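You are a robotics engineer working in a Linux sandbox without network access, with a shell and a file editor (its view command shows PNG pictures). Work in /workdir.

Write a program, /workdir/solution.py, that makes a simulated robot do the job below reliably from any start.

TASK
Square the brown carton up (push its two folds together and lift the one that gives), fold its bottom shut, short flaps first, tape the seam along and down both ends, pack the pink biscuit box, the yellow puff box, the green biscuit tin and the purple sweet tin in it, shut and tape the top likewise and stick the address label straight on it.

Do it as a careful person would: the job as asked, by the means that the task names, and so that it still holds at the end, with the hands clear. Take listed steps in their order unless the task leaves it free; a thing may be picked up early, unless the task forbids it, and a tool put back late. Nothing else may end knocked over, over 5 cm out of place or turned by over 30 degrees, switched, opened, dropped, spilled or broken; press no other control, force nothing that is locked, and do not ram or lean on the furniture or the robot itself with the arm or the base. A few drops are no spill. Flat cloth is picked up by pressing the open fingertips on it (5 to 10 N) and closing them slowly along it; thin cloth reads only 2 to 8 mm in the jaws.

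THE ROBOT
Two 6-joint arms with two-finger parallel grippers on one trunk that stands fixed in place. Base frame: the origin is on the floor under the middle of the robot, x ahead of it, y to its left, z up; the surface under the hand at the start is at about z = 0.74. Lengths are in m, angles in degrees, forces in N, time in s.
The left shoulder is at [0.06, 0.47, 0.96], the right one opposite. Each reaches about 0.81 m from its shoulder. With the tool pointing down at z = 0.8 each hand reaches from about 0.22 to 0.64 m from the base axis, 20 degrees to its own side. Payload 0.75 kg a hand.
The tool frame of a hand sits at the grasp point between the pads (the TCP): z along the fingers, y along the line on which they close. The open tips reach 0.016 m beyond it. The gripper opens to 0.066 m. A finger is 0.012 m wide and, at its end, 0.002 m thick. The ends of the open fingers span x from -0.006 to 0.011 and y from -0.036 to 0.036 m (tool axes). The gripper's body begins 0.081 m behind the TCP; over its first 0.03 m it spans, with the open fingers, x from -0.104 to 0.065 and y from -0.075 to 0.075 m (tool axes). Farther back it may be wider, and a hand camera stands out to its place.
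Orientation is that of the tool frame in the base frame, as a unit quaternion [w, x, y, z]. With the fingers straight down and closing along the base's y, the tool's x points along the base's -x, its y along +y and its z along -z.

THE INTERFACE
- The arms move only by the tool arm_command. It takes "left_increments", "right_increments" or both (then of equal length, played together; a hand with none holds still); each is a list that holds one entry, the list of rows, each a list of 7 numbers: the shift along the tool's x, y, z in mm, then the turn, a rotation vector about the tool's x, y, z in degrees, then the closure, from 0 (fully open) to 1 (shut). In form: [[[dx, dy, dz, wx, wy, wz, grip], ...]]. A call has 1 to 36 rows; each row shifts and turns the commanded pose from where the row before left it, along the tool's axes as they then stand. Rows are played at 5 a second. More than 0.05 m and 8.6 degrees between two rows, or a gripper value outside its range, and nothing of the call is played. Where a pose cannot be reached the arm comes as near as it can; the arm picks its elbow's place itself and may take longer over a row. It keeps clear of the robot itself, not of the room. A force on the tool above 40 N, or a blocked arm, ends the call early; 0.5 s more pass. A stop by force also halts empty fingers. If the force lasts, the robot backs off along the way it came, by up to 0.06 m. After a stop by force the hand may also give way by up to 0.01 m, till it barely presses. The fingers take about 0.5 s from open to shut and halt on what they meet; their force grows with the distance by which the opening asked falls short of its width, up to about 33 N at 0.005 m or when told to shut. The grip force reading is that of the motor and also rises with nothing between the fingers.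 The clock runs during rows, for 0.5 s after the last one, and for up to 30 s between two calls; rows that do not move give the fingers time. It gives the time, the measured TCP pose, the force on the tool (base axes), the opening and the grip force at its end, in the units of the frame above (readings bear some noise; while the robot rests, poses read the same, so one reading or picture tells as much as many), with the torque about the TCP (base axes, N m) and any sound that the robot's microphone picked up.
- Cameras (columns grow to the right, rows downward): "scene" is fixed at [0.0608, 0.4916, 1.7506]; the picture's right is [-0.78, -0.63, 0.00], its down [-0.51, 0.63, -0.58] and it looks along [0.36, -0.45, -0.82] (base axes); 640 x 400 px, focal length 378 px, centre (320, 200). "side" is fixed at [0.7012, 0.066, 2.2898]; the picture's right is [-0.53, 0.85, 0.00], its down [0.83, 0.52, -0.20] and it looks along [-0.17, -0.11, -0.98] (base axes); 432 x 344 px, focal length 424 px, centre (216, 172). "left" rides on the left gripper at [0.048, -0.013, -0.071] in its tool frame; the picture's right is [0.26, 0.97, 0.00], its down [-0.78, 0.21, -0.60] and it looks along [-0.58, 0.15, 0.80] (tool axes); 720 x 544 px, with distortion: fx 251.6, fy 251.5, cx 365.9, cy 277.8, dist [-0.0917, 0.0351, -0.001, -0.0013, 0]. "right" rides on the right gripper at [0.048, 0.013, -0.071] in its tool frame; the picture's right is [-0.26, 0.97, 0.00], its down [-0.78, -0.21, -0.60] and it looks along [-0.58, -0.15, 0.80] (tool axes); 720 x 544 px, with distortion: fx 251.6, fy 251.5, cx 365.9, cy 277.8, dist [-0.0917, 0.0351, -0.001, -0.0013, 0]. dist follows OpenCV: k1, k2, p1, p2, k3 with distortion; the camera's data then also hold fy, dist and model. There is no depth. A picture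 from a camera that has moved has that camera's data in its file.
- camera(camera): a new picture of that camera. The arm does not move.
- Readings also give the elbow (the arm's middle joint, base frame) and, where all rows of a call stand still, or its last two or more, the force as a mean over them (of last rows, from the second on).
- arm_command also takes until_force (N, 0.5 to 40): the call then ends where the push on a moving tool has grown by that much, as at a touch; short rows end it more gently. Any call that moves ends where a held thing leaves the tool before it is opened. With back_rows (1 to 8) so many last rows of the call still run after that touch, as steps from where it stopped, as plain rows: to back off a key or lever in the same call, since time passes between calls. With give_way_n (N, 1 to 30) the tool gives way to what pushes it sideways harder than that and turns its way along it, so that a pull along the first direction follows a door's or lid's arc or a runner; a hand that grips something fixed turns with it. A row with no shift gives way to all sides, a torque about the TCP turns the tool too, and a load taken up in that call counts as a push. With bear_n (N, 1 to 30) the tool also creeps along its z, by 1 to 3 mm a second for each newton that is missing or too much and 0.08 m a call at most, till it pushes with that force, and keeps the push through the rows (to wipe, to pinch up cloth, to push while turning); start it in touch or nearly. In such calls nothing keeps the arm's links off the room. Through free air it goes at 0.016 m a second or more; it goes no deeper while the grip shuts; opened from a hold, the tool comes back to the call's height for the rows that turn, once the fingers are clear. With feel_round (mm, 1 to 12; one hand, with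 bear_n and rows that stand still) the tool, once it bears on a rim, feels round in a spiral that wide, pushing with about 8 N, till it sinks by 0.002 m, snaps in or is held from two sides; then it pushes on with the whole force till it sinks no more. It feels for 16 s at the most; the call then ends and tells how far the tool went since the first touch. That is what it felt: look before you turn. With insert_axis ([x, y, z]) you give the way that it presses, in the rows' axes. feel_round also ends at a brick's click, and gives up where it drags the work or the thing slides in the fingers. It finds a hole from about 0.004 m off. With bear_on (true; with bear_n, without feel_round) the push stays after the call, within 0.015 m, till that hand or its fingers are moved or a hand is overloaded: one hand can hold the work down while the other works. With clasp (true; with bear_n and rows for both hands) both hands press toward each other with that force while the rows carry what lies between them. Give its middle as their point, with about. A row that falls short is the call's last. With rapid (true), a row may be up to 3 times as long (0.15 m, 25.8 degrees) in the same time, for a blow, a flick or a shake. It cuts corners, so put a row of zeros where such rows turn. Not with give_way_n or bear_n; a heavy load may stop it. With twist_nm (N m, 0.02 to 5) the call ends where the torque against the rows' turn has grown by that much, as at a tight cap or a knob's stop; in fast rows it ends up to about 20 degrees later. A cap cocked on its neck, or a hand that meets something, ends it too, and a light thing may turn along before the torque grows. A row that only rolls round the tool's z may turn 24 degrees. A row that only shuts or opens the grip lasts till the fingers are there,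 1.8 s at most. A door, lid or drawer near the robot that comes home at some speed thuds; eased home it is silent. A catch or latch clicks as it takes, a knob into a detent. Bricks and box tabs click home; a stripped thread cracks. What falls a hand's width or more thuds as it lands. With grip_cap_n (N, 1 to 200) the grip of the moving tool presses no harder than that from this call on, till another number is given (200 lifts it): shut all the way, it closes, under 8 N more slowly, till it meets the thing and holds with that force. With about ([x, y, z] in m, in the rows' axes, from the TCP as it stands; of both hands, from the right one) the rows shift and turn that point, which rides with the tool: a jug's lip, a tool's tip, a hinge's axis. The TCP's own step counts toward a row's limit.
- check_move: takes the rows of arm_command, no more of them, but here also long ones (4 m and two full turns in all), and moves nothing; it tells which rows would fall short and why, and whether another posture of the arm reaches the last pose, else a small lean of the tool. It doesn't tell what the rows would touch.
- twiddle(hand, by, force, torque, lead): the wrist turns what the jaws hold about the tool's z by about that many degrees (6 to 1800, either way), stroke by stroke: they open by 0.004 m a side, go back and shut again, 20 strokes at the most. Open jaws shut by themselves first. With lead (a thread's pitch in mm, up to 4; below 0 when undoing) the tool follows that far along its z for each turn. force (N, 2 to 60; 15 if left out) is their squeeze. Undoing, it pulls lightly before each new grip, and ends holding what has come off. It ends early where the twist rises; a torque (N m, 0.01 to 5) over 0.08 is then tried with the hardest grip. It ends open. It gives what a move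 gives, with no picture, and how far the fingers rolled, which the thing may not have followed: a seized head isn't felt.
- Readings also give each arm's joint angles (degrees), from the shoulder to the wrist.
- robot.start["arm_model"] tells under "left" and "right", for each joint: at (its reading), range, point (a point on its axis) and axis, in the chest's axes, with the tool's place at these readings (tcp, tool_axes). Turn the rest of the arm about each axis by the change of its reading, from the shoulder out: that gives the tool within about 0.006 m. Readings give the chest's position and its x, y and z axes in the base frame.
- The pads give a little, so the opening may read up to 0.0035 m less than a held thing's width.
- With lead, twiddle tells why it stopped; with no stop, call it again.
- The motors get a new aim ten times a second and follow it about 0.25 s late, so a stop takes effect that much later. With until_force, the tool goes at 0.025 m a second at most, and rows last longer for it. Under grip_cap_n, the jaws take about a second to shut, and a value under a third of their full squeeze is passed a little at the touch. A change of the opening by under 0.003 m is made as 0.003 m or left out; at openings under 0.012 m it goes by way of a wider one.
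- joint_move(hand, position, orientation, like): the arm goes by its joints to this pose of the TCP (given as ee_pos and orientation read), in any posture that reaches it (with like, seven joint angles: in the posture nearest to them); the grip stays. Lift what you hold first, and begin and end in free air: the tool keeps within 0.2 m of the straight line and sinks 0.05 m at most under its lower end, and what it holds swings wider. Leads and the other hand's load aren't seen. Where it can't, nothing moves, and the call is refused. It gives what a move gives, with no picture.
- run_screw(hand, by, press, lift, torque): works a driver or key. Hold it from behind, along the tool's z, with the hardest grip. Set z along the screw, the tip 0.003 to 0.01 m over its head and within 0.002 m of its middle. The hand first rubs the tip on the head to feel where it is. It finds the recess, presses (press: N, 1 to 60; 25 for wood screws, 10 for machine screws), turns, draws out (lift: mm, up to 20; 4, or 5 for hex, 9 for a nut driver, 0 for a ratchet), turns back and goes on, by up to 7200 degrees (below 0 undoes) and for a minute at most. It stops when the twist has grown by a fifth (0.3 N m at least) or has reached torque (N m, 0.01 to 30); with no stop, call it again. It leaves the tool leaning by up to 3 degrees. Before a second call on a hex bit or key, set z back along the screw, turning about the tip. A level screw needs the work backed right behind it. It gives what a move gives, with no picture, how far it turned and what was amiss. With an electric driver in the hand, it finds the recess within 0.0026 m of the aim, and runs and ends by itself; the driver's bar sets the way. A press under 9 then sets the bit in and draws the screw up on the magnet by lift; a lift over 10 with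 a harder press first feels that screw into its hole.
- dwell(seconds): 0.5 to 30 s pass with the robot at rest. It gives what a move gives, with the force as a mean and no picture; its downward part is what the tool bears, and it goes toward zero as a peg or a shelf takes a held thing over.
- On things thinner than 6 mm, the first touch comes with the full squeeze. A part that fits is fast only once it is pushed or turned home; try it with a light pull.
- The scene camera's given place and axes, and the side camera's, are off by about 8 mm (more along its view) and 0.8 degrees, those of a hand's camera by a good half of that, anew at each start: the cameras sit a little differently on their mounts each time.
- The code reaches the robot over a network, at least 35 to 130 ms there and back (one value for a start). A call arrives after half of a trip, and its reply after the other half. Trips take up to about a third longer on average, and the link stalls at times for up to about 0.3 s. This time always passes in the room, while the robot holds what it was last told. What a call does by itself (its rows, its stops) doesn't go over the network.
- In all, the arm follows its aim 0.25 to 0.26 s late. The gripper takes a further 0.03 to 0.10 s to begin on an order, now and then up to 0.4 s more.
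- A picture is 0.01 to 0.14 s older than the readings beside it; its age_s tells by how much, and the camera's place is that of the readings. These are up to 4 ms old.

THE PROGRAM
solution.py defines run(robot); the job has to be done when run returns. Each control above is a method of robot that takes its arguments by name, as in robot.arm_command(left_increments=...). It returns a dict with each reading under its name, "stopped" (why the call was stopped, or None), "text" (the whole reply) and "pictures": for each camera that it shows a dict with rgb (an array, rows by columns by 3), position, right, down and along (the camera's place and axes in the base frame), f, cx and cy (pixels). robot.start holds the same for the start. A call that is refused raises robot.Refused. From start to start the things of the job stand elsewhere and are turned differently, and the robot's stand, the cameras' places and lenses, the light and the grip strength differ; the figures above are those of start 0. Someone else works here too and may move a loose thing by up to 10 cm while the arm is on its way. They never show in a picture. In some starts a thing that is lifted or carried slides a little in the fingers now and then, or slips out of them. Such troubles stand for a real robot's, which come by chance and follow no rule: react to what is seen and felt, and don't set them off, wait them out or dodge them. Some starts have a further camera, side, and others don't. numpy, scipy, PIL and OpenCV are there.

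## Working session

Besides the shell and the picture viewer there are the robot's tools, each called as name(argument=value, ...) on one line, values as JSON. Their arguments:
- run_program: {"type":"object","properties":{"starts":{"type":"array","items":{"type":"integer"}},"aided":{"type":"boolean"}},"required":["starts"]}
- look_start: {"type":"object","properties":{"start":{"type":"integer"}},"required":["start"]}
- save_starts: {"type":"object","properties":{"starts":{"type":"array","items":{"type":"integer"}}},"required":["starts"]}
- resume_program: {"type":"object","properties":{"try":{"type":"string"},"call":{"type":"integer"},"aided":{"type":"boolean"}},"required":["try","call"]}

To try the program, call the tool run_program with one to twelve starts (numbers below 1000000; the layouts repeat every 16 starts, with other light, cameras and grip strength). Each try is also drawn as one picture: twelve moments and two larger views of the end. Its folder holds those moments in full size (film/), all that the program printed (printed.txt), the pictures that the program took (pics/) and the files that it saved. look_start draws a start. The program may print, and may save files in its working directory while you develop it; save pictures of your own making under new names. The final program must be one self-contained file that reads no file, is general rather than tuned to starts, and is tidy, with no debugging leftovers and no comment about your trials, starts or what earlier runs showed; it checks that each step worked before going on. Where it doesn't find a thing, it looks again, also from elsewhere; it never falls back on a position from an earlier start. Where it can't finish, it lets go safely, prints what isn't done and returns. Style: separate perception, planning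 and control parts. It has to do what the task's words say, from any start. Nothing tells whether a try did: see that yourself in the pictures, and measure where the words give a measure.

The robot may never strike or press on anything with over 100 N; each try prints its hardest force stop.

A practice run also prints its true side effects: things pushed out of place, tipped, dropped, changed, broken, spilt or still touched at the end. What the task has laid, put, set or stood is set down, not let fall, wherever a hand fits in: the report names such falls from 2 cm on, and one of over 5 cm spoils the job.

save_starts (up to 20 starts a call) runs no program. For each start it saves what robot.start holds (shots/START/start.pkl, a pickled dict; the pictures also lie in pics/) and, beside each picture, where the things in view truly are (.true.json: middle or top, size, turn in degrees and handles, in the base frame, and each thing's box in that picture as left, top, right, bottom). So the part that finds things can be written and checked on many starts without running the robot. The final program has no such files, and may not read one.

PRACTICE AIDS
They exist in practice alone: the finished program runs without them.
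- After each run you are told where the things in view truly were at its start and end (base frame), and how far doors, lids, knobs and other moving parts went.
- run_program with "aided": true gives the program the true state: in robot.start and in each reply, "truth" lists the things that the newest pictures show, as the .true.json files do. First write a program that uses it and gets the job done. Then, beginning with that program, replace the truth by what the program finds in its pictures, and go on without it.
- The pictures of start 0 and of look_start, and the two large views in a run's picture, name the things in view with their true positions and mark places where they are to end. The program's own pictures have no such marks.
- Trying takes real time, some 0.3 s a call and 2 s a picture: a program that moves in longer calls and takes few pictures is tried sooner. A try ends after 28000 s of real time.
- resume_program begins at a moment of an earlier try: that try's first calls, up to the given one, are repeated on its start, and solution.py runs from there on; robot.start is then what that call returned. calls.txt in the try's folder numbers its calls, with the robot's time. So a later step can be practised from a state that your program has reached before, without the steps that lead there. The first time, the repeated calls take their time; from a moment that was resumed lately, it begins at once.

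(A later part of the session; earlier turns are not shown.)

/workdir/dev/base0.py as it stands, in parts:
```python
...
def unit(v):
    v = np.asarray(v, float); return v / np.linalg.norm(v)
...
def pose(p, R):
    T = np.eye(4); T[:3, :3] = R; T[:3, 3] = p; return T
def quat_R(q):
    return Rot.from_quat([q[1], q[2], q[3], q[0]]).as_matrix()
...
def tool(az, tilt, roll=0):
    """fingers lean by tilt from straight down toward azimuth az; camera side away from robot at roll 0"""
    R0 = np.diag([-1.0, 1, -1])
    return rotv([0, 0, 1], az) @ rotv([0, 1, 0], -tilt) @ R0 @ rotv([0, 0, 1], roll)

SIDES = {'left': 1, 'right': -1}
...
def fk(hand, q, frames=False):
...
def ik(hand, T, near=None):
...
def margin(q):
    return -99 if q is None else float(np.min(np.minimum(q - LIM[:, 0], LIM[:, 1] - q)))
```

View /workdir/v/a.png

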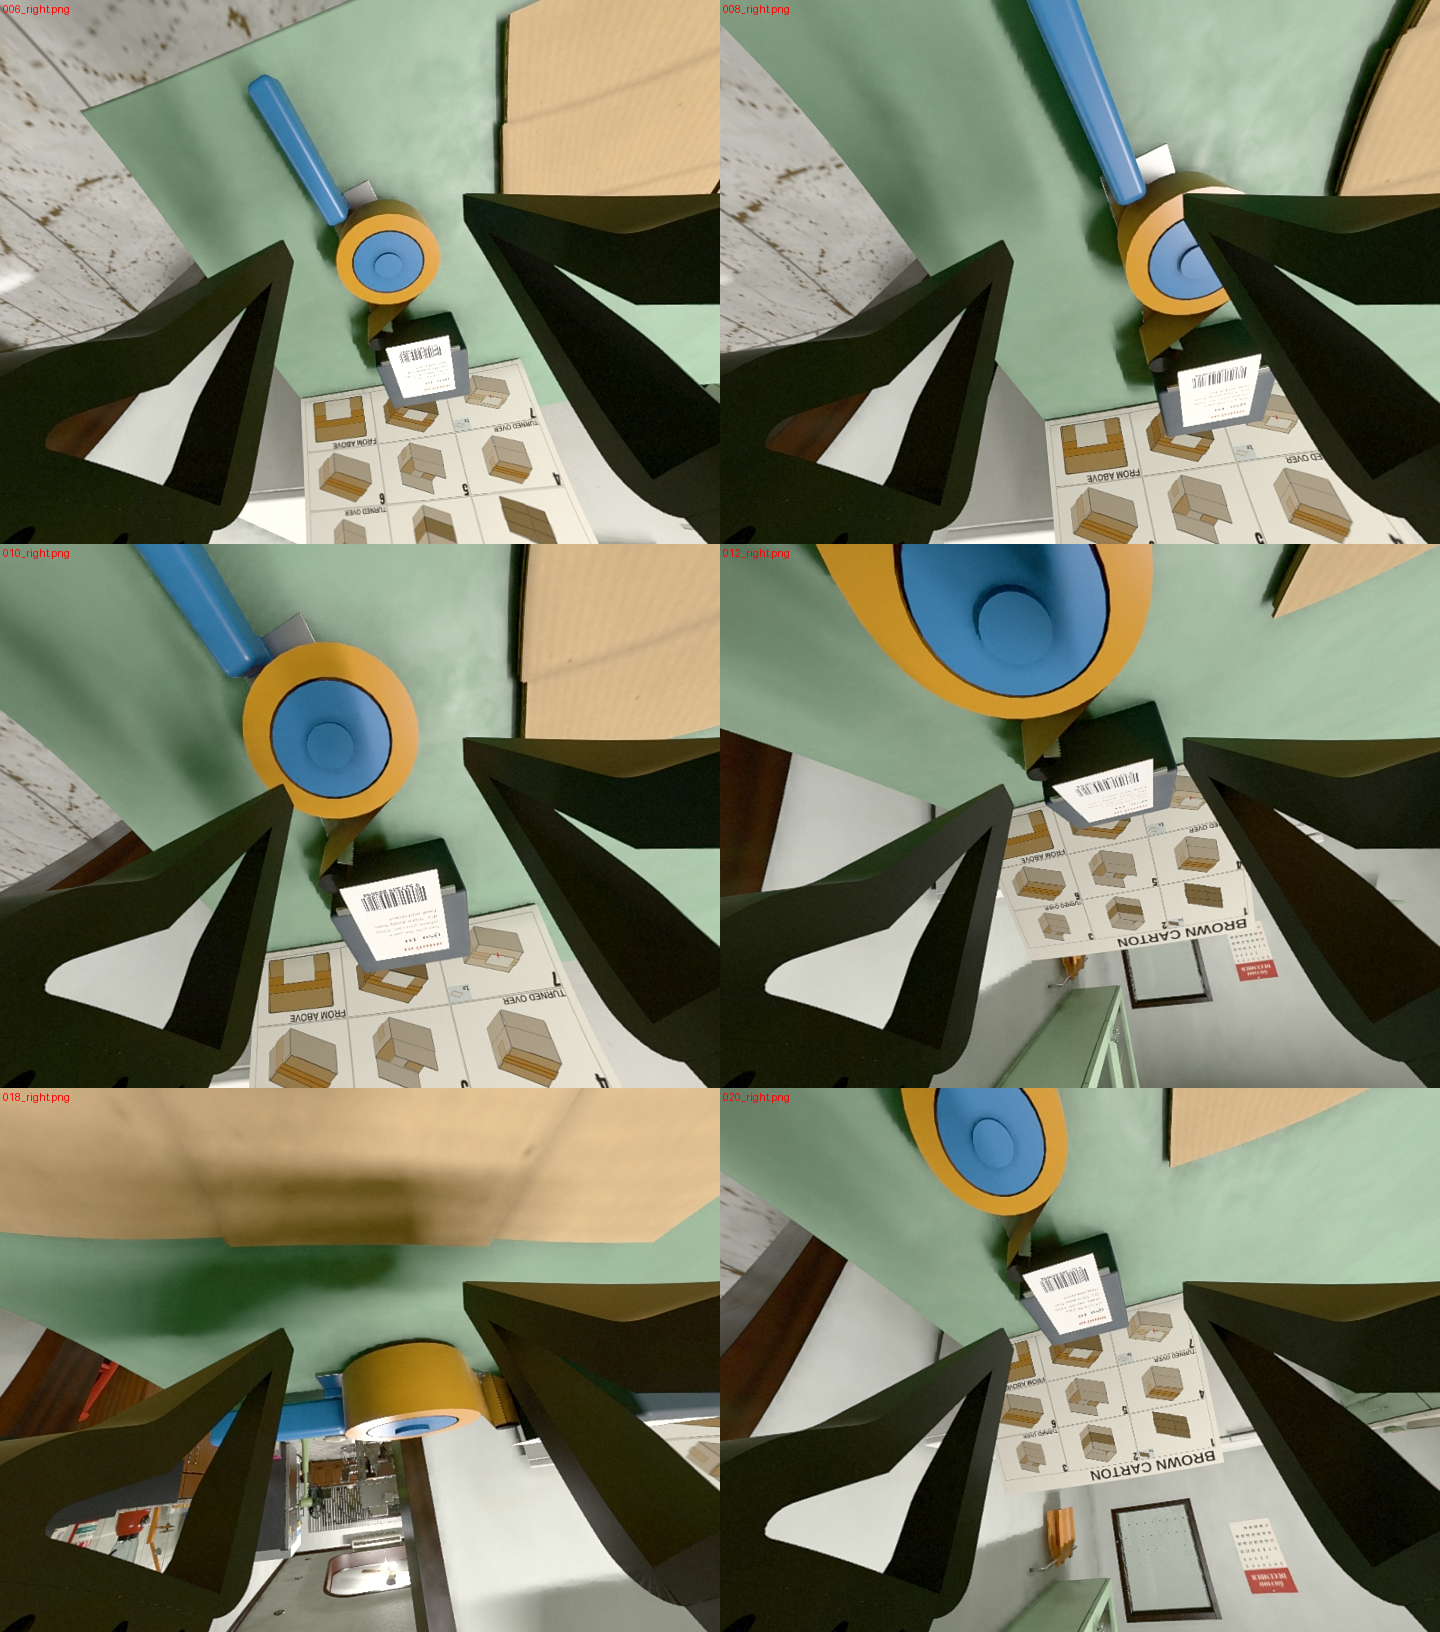

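```bash
cd /workdir/dev && cat > t1.py <<'EOF'
def meas(r,h): return pose(r[h+'_ee_pos'], quat_R(r[h+'_orientation']))
def rows_to(A,B,g,step=0.045,deg=8.4):
    D=np.linalg.inv(A)@B; rv=Rot.from_matrix(D[:3,:3]).as_rotvec()
    n=int(max(1,np.ceil(np.linalg.norm(D[:3,3])/step),np.ceil(np.degrees(np.linalg.norm(rv))/deg)))
    out=[];P=A
    for i in range(1,n+1):
        Q=A@pose(D[:3,3]*i/n,Rot.from_rotvec(rv*i/n).as_matrix()); E=np.linalg.inv(P)@Q
        out.append([*(E[:3,3]*1000).tolist(),*np.degrees(Rot.from_matrix(E[:3,:3]).as_rotvec()).tolist(),g]);P=Q
    return out
def run(robot):
    np.set_printoptions(precision=4,suppress=True,linewidth=200)
    r=robot.start
    cmd=meas(robot.start,'right')
    log=[]
    for p,az,tilt,roll in [((0.50,-0.35,0.95),0,0,0),((0.55,-0.42,0.87),0,-10,0),((0.56,-0.44,0.85),0,-15,0),((0.56,-0.46,0.85),60,-15,0),((0.55,-0.47,0.85),90,0,0),((0.55,-0.47,0.80),90,10,0),((0.55,-0.47,0.90),90,10,0),((0.53,-0.29,0.90),-70,0,0),((0.53,-0.29,0.82),-70,0,0),((0.55,-0.29,0.92),0,0,0),((0.68,-0.38,0.95),0,40,0),((0.72,-0.38,0.88),0,40,0)]:
        B=pose(p,tool(az,tilt,roll)); print(ik('right',B))
        r=robot.arm_command(right_increments=[rows_to(cmd,B,0)]); cmd=B
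        M=meas(r,'right'); print(p,(M[:3,3]-B[:3,3])*1000,np.degrees(Rot.from_matrix(M[:3,:3]@B[:3,:3].T).as_rotvec()),r['stopped'],r['right_wrist_force'],r['clock'],r['right_joint angles'])
        r=robot.camera(camera='right')
        log.append(r)
    pickle.dump(log,open('log.pkl','wb'))
EOF
cat base0.py t1.py > ../solution.py; python3 -c "
import json,glob
for s in range(16):
    seen={}
    for f in sorted(glob.glob(f'../shots/{s}/pics/*.true.json')):
        for t in json.load(open(f))['things']:
            seen.setdefault(t['name'],t)
    print(s,seen.get('blue tape gun'),seen.get('label feeder'))
"
```

```text
0 None None
1 None None
2 None None
3 None None
4 None None
5 None None
6 None None
7 None None
8 None None
9 None None
10 None None
11 None None
12 None None
13 None None
14 None None
15 None None
```

run_program(starts=[2], aided=true)

```text
start 2: the program ran to its end; ended at 22 s after 24 calls; force stops 0; side effects: none; picture: runs/003_start2/film.png
truly, at the start (base frame, m): brown carton middle [0.45, 0.045, 0.742], turned -90.0 degrees; pink biscuit box middle [0.372, 0.39, 0.766], turned -90.0 degrees; brown carton inside top [0.407, 0.045, 0.818], turned -90.0 degrees; yellow puff box middle [0.468, 0.39, 0.766], turned -90.0 degrees; green biscuit tin middle [0.372, 0.282, 0.766], turned -90.0 degrees; purple sweet tin middle [0.468, 0.282, 0.766], turned -90.0 degrees; address label middle [0.654, -0.345, 0.815], turned -90.0 degrees; order board middle [0.42, 0.345, 0.744], turned -90.0 degrees; brown carton back bottom flap middle [0.363, -0.105, 0.751], turned to 0.0 degrees (shut 90.0, open 0.0); brown carton front bottom flap middle [0.363, 0.045, 0.742], turned to 0.0 degrees (shut 90.0, open 0.0); brown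 carton left bottom flap middle [0.367, 0.08, 0.748], turned to 0.0 degrees (shut 90.0, open 0.0); brown carton right bottom flap middle [0.367, -0.14, 0.744], turned to -0.0 degrees (shut 90.0, open 0.0); brown carton back wall middle [0.45, -0.105, 0.751], turned to 178.0 degrees (shut 90.0, open 0.0); brown carton left wall middle [0.45, 0.08, 0.748], turned to 2.0 degrees (shut 90.0, open 0.0); brown carton right wall middle [0.45, -0.14, 0.744], turned to 2.0 degrees (shut 90.0, open 0.0); brown carton back top flap middle [0.536, -0.105, 0.751], turned to 0.0 degrees (shut 90.0, open 0.0)
truly, at the end (base frame, m): brown carton middle [0.45, 0.045, 0.742], turned -90.0 degrees; pink biscuit box middle [0.372, 0.39, 0.766], turned -90.0 degrees; brown carton inside top [0.407, 0.045, 0.818], turned -90.0 degrees; yellow puff box middle [0.468, 0.39, 0.766], turned -90.0 degrees; green biscuit tin middle [0.372, 0.282, 0.766], turned -90.0 degrees; purple sweet tin middle [0.468, 0.282, 0.766], turned -90.0 degrees; address label middle [0.654, -0.345, 0.815], turned -90.0 degrees; label feeder middle [0.68, -0.345, 0.777], turned -90.0 degrees; carton leaflet middle [0.875, -0.385, 0.873], turned -90.0 degrees; blue tape gun middle [0.46, -0.37, 0.769], turned 10.0 degrees; order board middle [0.42, 0.345, 0.744], turned -90.0 degrees; brown carton right top flap middle [0.532, -0.14, 0.744], turned to -0.0 degrees (shut 90.0, open 0.0); brown carton back top flap middle [0.536, -0.105, 0.751], turned to 0.0 degrees (shut 90.0, open 0.0); brown carton right wall middle [0.45, -0.14, 0.744], turned to 2.0 degrees (shut 90.0, open 0.0); brown carton left bottom flap middle [0.367, 0.08, 0.748], turned to 0.0 degrees (shut 90.0, open 0.0); brown carton left wall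 middle [0.45, 0.08, 0.748], turned to 2.0 degrees (shut 90.0, open 0.0)
truly, parts that move: brown carton back bottom flap turns from 90 (shut) to 0 (open) degrees: 0 at the start, 0 to 0 on the way, 0 at the end; brown carton front bottom flap turns from 90 (shut) to 0 (open) degrees: 0 at the start, 0 to 0 on the way, 0 at the end; brown carton left bottom flap turns from 90 (shut) to 0 (open) degrees: 0 at the start, 0 to 0 on the way, 0 at the end; brown carton right bottom flap turns from 90 (shut) to 0 (open) degrees: -0 at the start, -0 to -0 on the way, -0 at the end; brown carton back wall turns from 90 (shut) to 0 (open) degrees: 178 at the start, 178 to 178 on the way, 178 at the end; brown carton left wall turns from 90 (shut) to 0 (open) degrees: 2 at the start, 2 to 2 on the way, 2 at the end; brown carton right wall turns from 90 (shut) to 0 (open) degrees: 2 at the start, 2 to 2 on the way, 2 at the end; brown carton back top flap turns from 90 (shut) to 0 (open) degrees: 0 at the start, 0 to 0 on the way, 0 at the end
[15.2551 21.094  82.0664  0.     76.8396 15.2551]
(0.5, -0.35, 0.95) [-3.9 -1.8 -1.5] [ 0.5729  0.5729 -0.3438] None [-5.3, -1.3, -1.2] 2.6 [14.8, 20.8, 0.0, 83.0, 0.7, 76.8, 14.9]
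[ 5.4431 40.0858 66.1598  0.9495 83.711   5.2569]
(0.55, -0.42, 0.87) [-4.   2.1 -2.2] [ 0.9131  0.4407 -0.0799] None [-6.7, -0.2, 0.0] 3.8 [5.4, 39.8, 0.0, 67.2, 1.9, 83.3, 4.9]
[ 3.1122 47.6148 56.8096  0.8052 90.5545  3.0141]
(0.56, -0.44, 0.85) [-3.1  2.  -3.3] [ 1.1211  0.4013 -0.2632] None [-7.4, -0.8, -0.5] 4.7 [2.9, 47.5, 0.0, 57.8, 1.9, 90.1, 2.8]
[  5.9522  42.0905  67.2234 -12.2889  79.8591 -50.9024]
(0.56, -0.46, 0.85) [ -1.6   2.7 -14.7] [ 0.9388  1.5621 -0.4922] None [8.1, 0.8, -0.9] 6.9 [5.8, 44.1, 0.0, 66.5, -11.0, 80.0, -51.1]
[  0.      33.9737  80.7052   0.      65.3211 -90.    ]
(0.55, -0.47, 0.85) [ -1.1   2.6 -13.5] [ 0.7293  1.3776 -0.1621] None [7.6, 0.0, -1.5] 8.4 [0.0, 35.9, 0.0, 80.1, 0.7, 65.4, -90.1]
[  -4.0542   39.1756   82.5377   11.5948   59.5199 -100.0581]
(0.55, -0.47, 0.8) [0.1 2.9 1.8] [ 0.5503 -0.1615 -0.0141] None [1.1, -0.5, 1.7] 9.4 [-3.9, 39.0, 0.0, 82.6, 12.2, 59.5, -100.4]
[ -4.0542  30.78    76.6927  10.4077  73.5021 -97.1023]
(0.55, -0.47, 0.9) [ -4.1   3.8 -17.2] [1.4452 2.1724 0.2714] None [0.1, -0.1, -2.6] 10.9 [-4.1, 32.7, 0.0, 77.0, 11.6, 73.5, -97.9]
[20.9558 33.0299 72.2006  0.     74.7694 90.9558]
(0.53, -0.29, 0.9) [-2.5  2.7 -0.8] [0.7137 0.6196 0.2037] None [-5.9, -2.2, -0.6] 15.6 [21.0, 33.1, 0.0, 72.4, 1.0, 74.9, 90.5]
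[20.9558 39.0273 77.7746  0.     63.1981 90.9558]
(0.53, -0.29, 0.82) [1.3 3.7 3.3] [ 0.9199 -0.0846 -0.0497] None [1.5, -0.5, 2.1] 16.6 [21.0, 39.1, 0.0, 77.1, 1.0, 63.4, 90.5]
[20.1707 36.2155 62.7188  0.     81.0657 20.1707]
(0.55, -0.29, 0.92) [ -3.2   1.  -13.7] [ 0.1146  1.8333 -0.1146] None [-0.8, 0.7, -3.1] 19.1 [20.1, 37.6, 0.0, 63.1, 0.7, 81.0, 20.1]
[ 10.3778  32.0937  73.1875 -11.4376  35.7265  17.3131]
(0.68, -0.38, 0.95) [ -1.7   0.3 -13.9] [ 1.0186  1.9338 -0.1172] None [7.1, 0.7, 0.5] 20.7 [10.1, 33.4, 0.0, 72.9, -9.3, 36.4, 16.1]
[  9.6119  45.0882  63.5958 -11.6046  32.246   17.2446]
(0.72, -0.38, 0.88) [-2.5  4.8 -4.2] [1.1547 0.9928 0.1765] None [-5.4, -1.2, 1.8] 22.0 [9.7, 45.5, 0.0, 63.4, -9.4, 32.9, 16.0]
```

```bash
cd /workdir/runs/003_start2/pics; L=($(ls *right.png)); echo ${L[@]}; python3 /workdir/dev/mont.py ${L[2]} ${L[3]} ${L[5]} ${L[6]} ${L[9]} ${L[11]} -c 2 -g 0.55
```

```text
000_right.png 002_right.png 004_right.png 006_right.png 009_right.png 011_right.png 013_right.png 015_right.png 018_right.png 020_right.png 022_right.png 025_right.png 027_right.png
```

View /workdir/v/a.png

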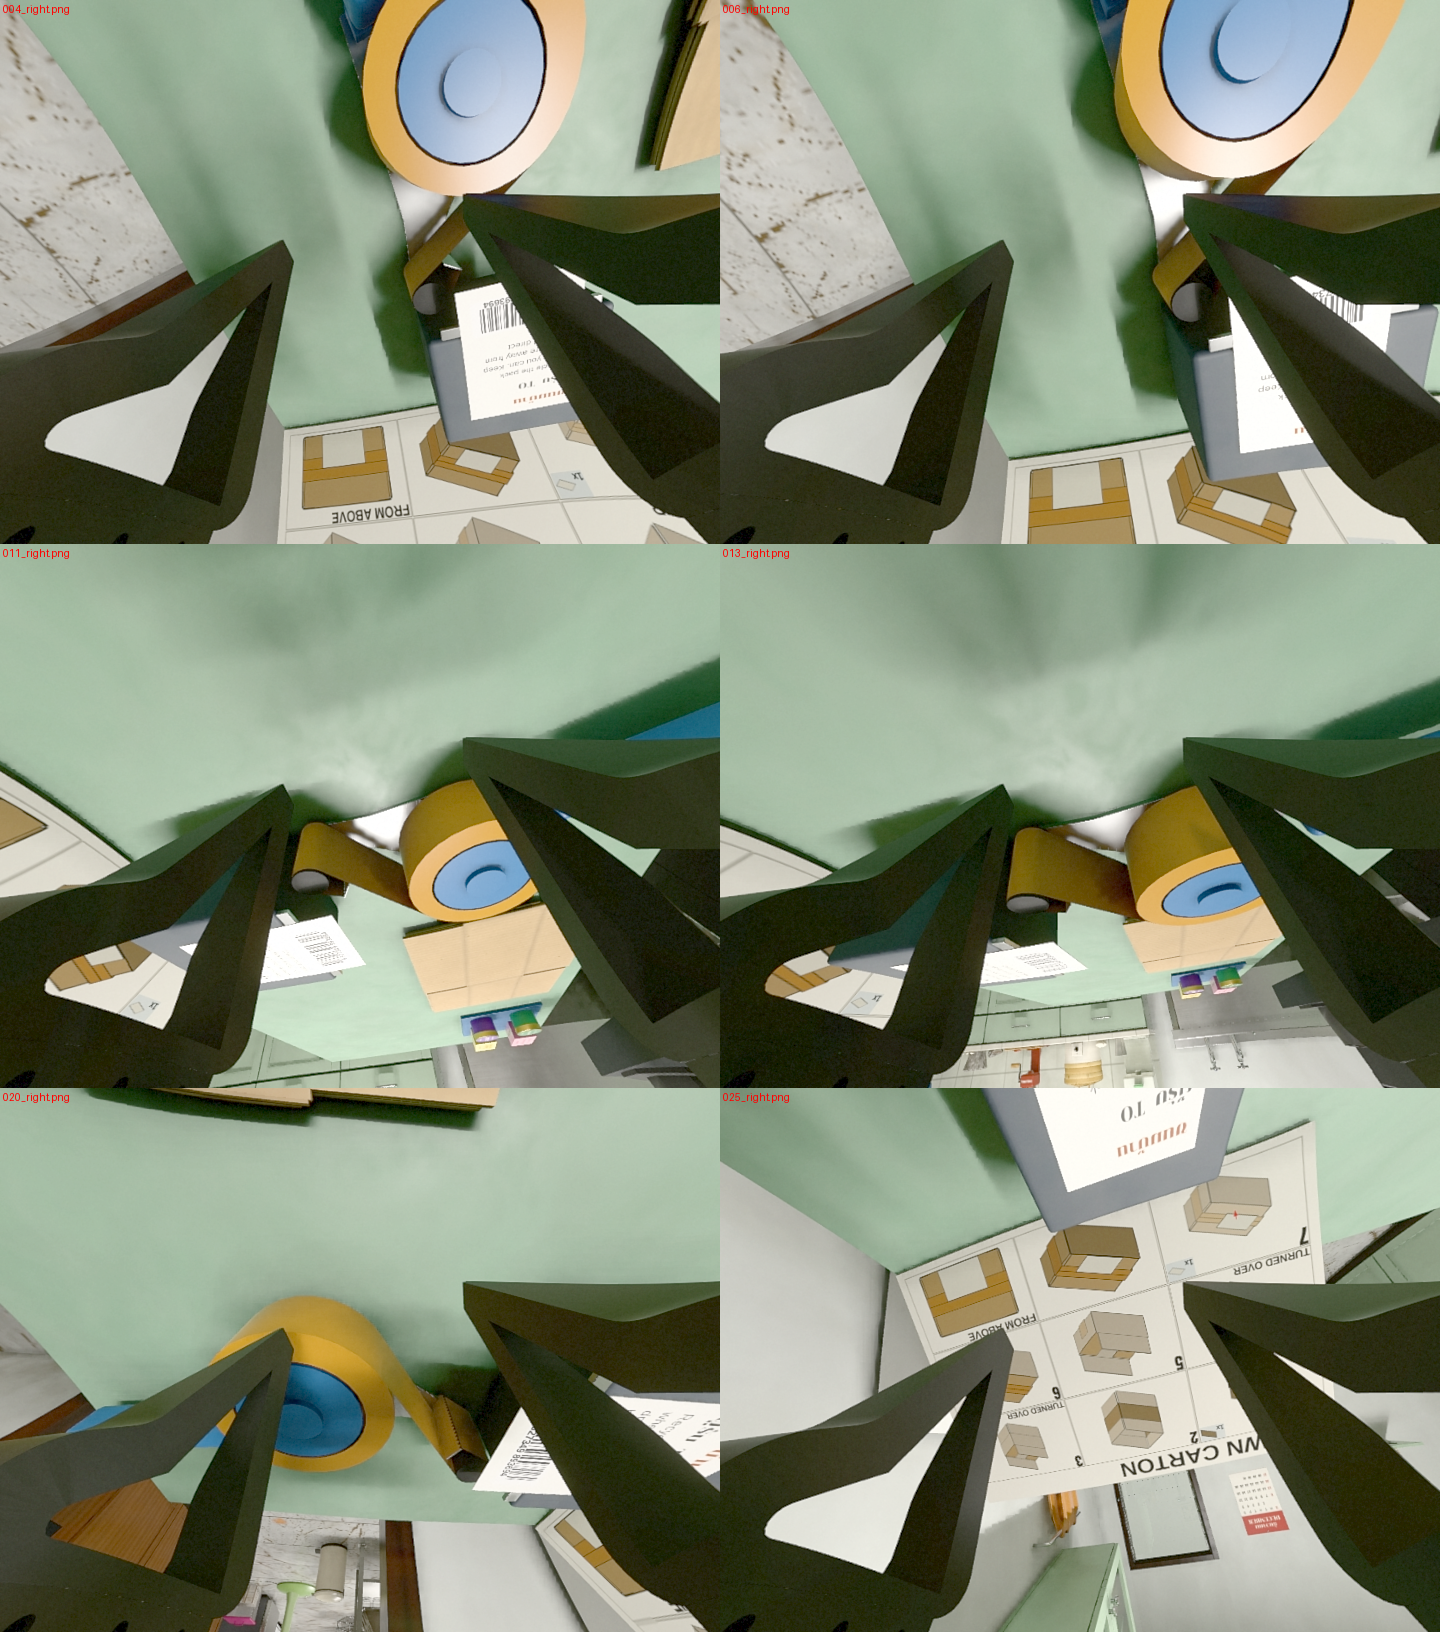

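```bash
cd /workdir/runs/003_start2/pics; python3 -c "
from PIL import Image
def c(f,b,s,g=0.45): 
    im=Image.open(f).crop(b); im=im.resize((int(im.width*s),int(im.height*s)),Image.BICUBIC); return im.point(lambda v:int(255*(v/255)**g))
W=Image.new('RGB',(1500,1000))
W.paste(c('020_right.png',(390,280,515,405),4),(0,0))
W.paste(c('013_right.png',(270,260,395,385),4),(500,0))
W.paste(c('018_right.png',(370,230,495,355),4),(1000,0))
W.paste(c('002_right.png',(320,240,445,365),4),(0,500))
W.paste(c('027_right.png',(100,0,600,250),2,1),(500,500))
W.save('/workdir/v/a.png')"
```

```text
(no output)
```

View /workdir/v/a.png

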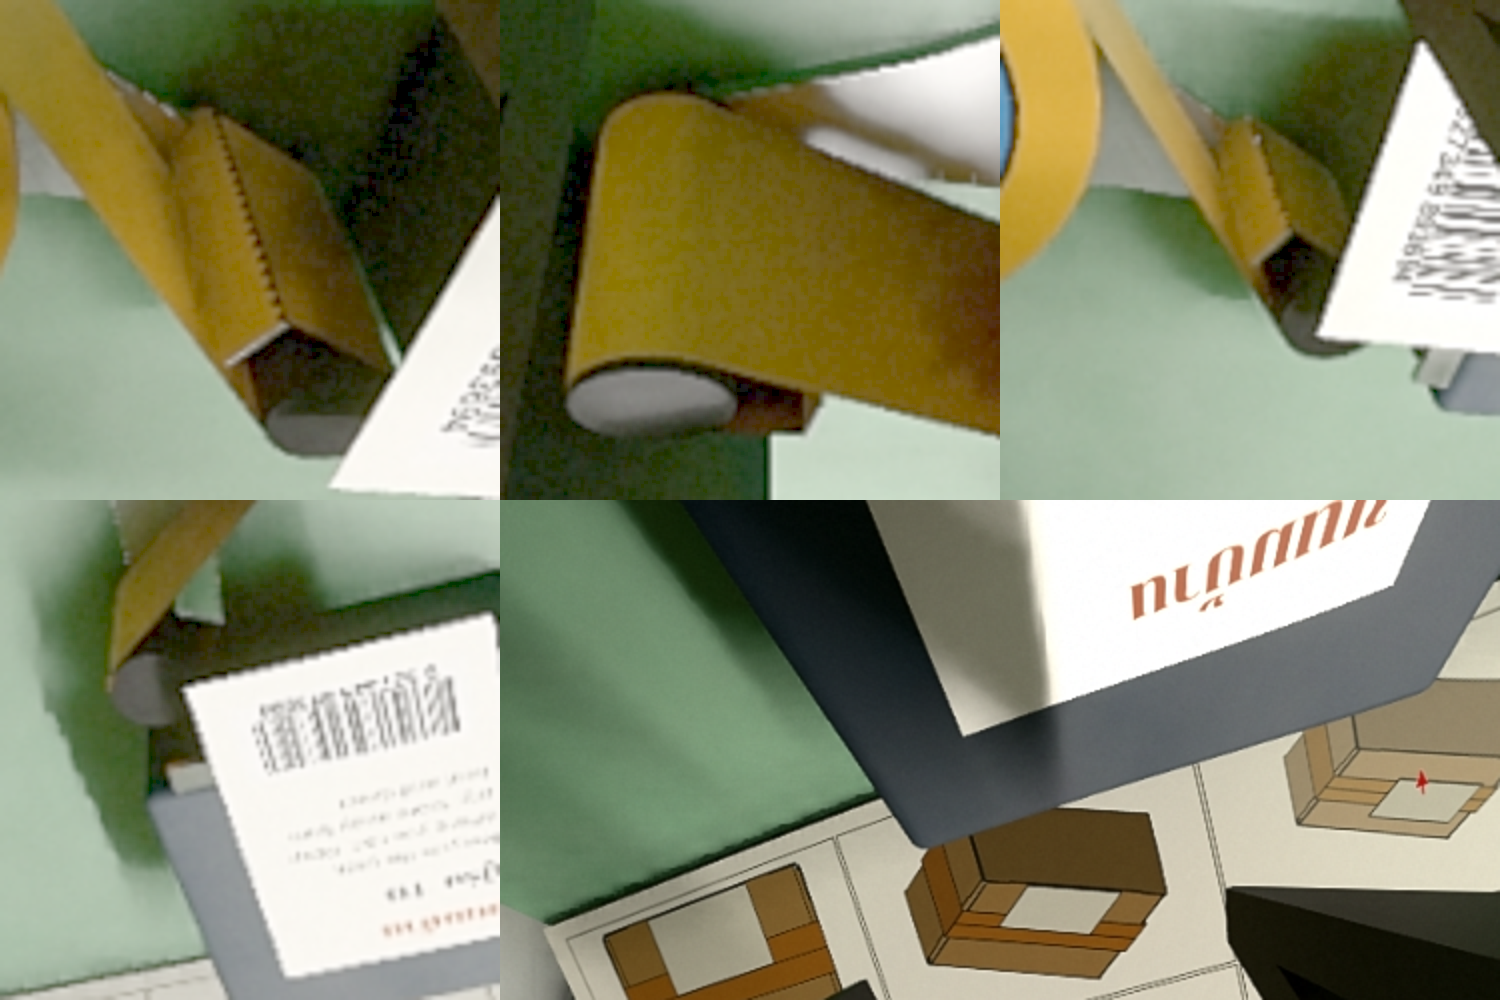

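```bash
cd /workdir/dev && cat > t1.py <<'EOF'
def meas(r,h): return pose(r[h+'_ee_pos'], quat_R(r[h+'_orientation']))
def rows_to(A,B,g,step=0.045,deg=8.4):
    D=np.linalg.inv(A)@B; rv=Rot.from_matrix(D[:3,:3]).as_rotvec()
    n=int(max(1,np.ceil(np.linalg.norm(D[:3,3])/step),np.ceil(np.degrees(np.linalg.norm(rv))/deg)))
    out=[];P=A
    for i in range(1,n+1):
        Q=A@pose(D[:3,3]*i/n,Rot.from_rotvec(rv*i/n).as_matrix()); E=np.linalg.inv(P)@Q
        out.append([*(E[:3,3]*1000).tolist(),*np.degrees(Rot.from_matrix(E[:3,:3]).as_rotvec()).tolist(),g]);P=Q
    return out
def jrows(h,A,B,g):
    qa,qb=ik(h,A),ik(h,B); n=int(np.ceil(np.abs(qa-qb).max()/6))+1; out=[];P=A
    for i in range(1,n+1):
        Q=fk(h,qa+(qb-qa)*i/n); out+=rows_to(P,Q,g); P=Q
    return out
def run(robot):
    np.set_printoptions(precision=2,suppress=True,linewidth=200)
    r=robot.start
    rng=np.random.default_rng(1)
    tr={t['name']:t for t in r['truth']}['brown carton']
    c=np.array(tr['centre']); y=np.radians(tr['yaw']); c=c+0.075*np.array([np.cos(y),np.sin(y),0])
    log=[]
    cmd={h:meas(r,h) for h in SIDES}
    def go(h,B):
        rows=jrows(h,cmd[h],B,0)
        for i in range(0,len(rows),36): r=robot.arm_command(**{h+'_increments':[rows[i:i+36]]})
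        cmd[h]=B; return r
    park={h:pose((0.3,0.42*s,1.05),tool(0,0)) for h,s in SIDES.items()}
    for h in SIDES: go(h,park[h])
    for h,s in SIDES.items():
        n=0
        while n<22:
            R=tool(rng.uniform(-120,30)*s,rng.uniform(-10,60),rng.uniform(-100,100))
            tgt=c+rng.uniform(-0.04,0.04,3)*[1,1,0]
            d=unit(R@[-0.1,0,1]); cam=tgt-d*rng.uniform(0.24,0.38)
            p=cam-R@[0.048,0,-0.071]; B=pose(p,R); q=ik(h,B)
            if p[2]<0.86 or margin(q)<10 or q[4]<15 or p[0]<0.25: continue
            n+=1
            r=go(h,B); r=robot.dwell(seconds=0.5)
            M=meas(r,h); print(h,p,(M[:3,3]-B[:3,3])*1000,np.degrees(Rot.from_matrix(M[:3,:3]@B[:3,:3].T).as_rotvec()),r['stopped'],r[h+'_wrist_force'],r[h+'_joint angles'])
            r2=robot.camera(camera=h); log.append((h,B,r,r2))
        go(h,park[h])
    pickle.dump(log,open('log.pkl','wb'))
EOF
cat base0.py t1.py > ../solution.py
```

```text
(no output)
```

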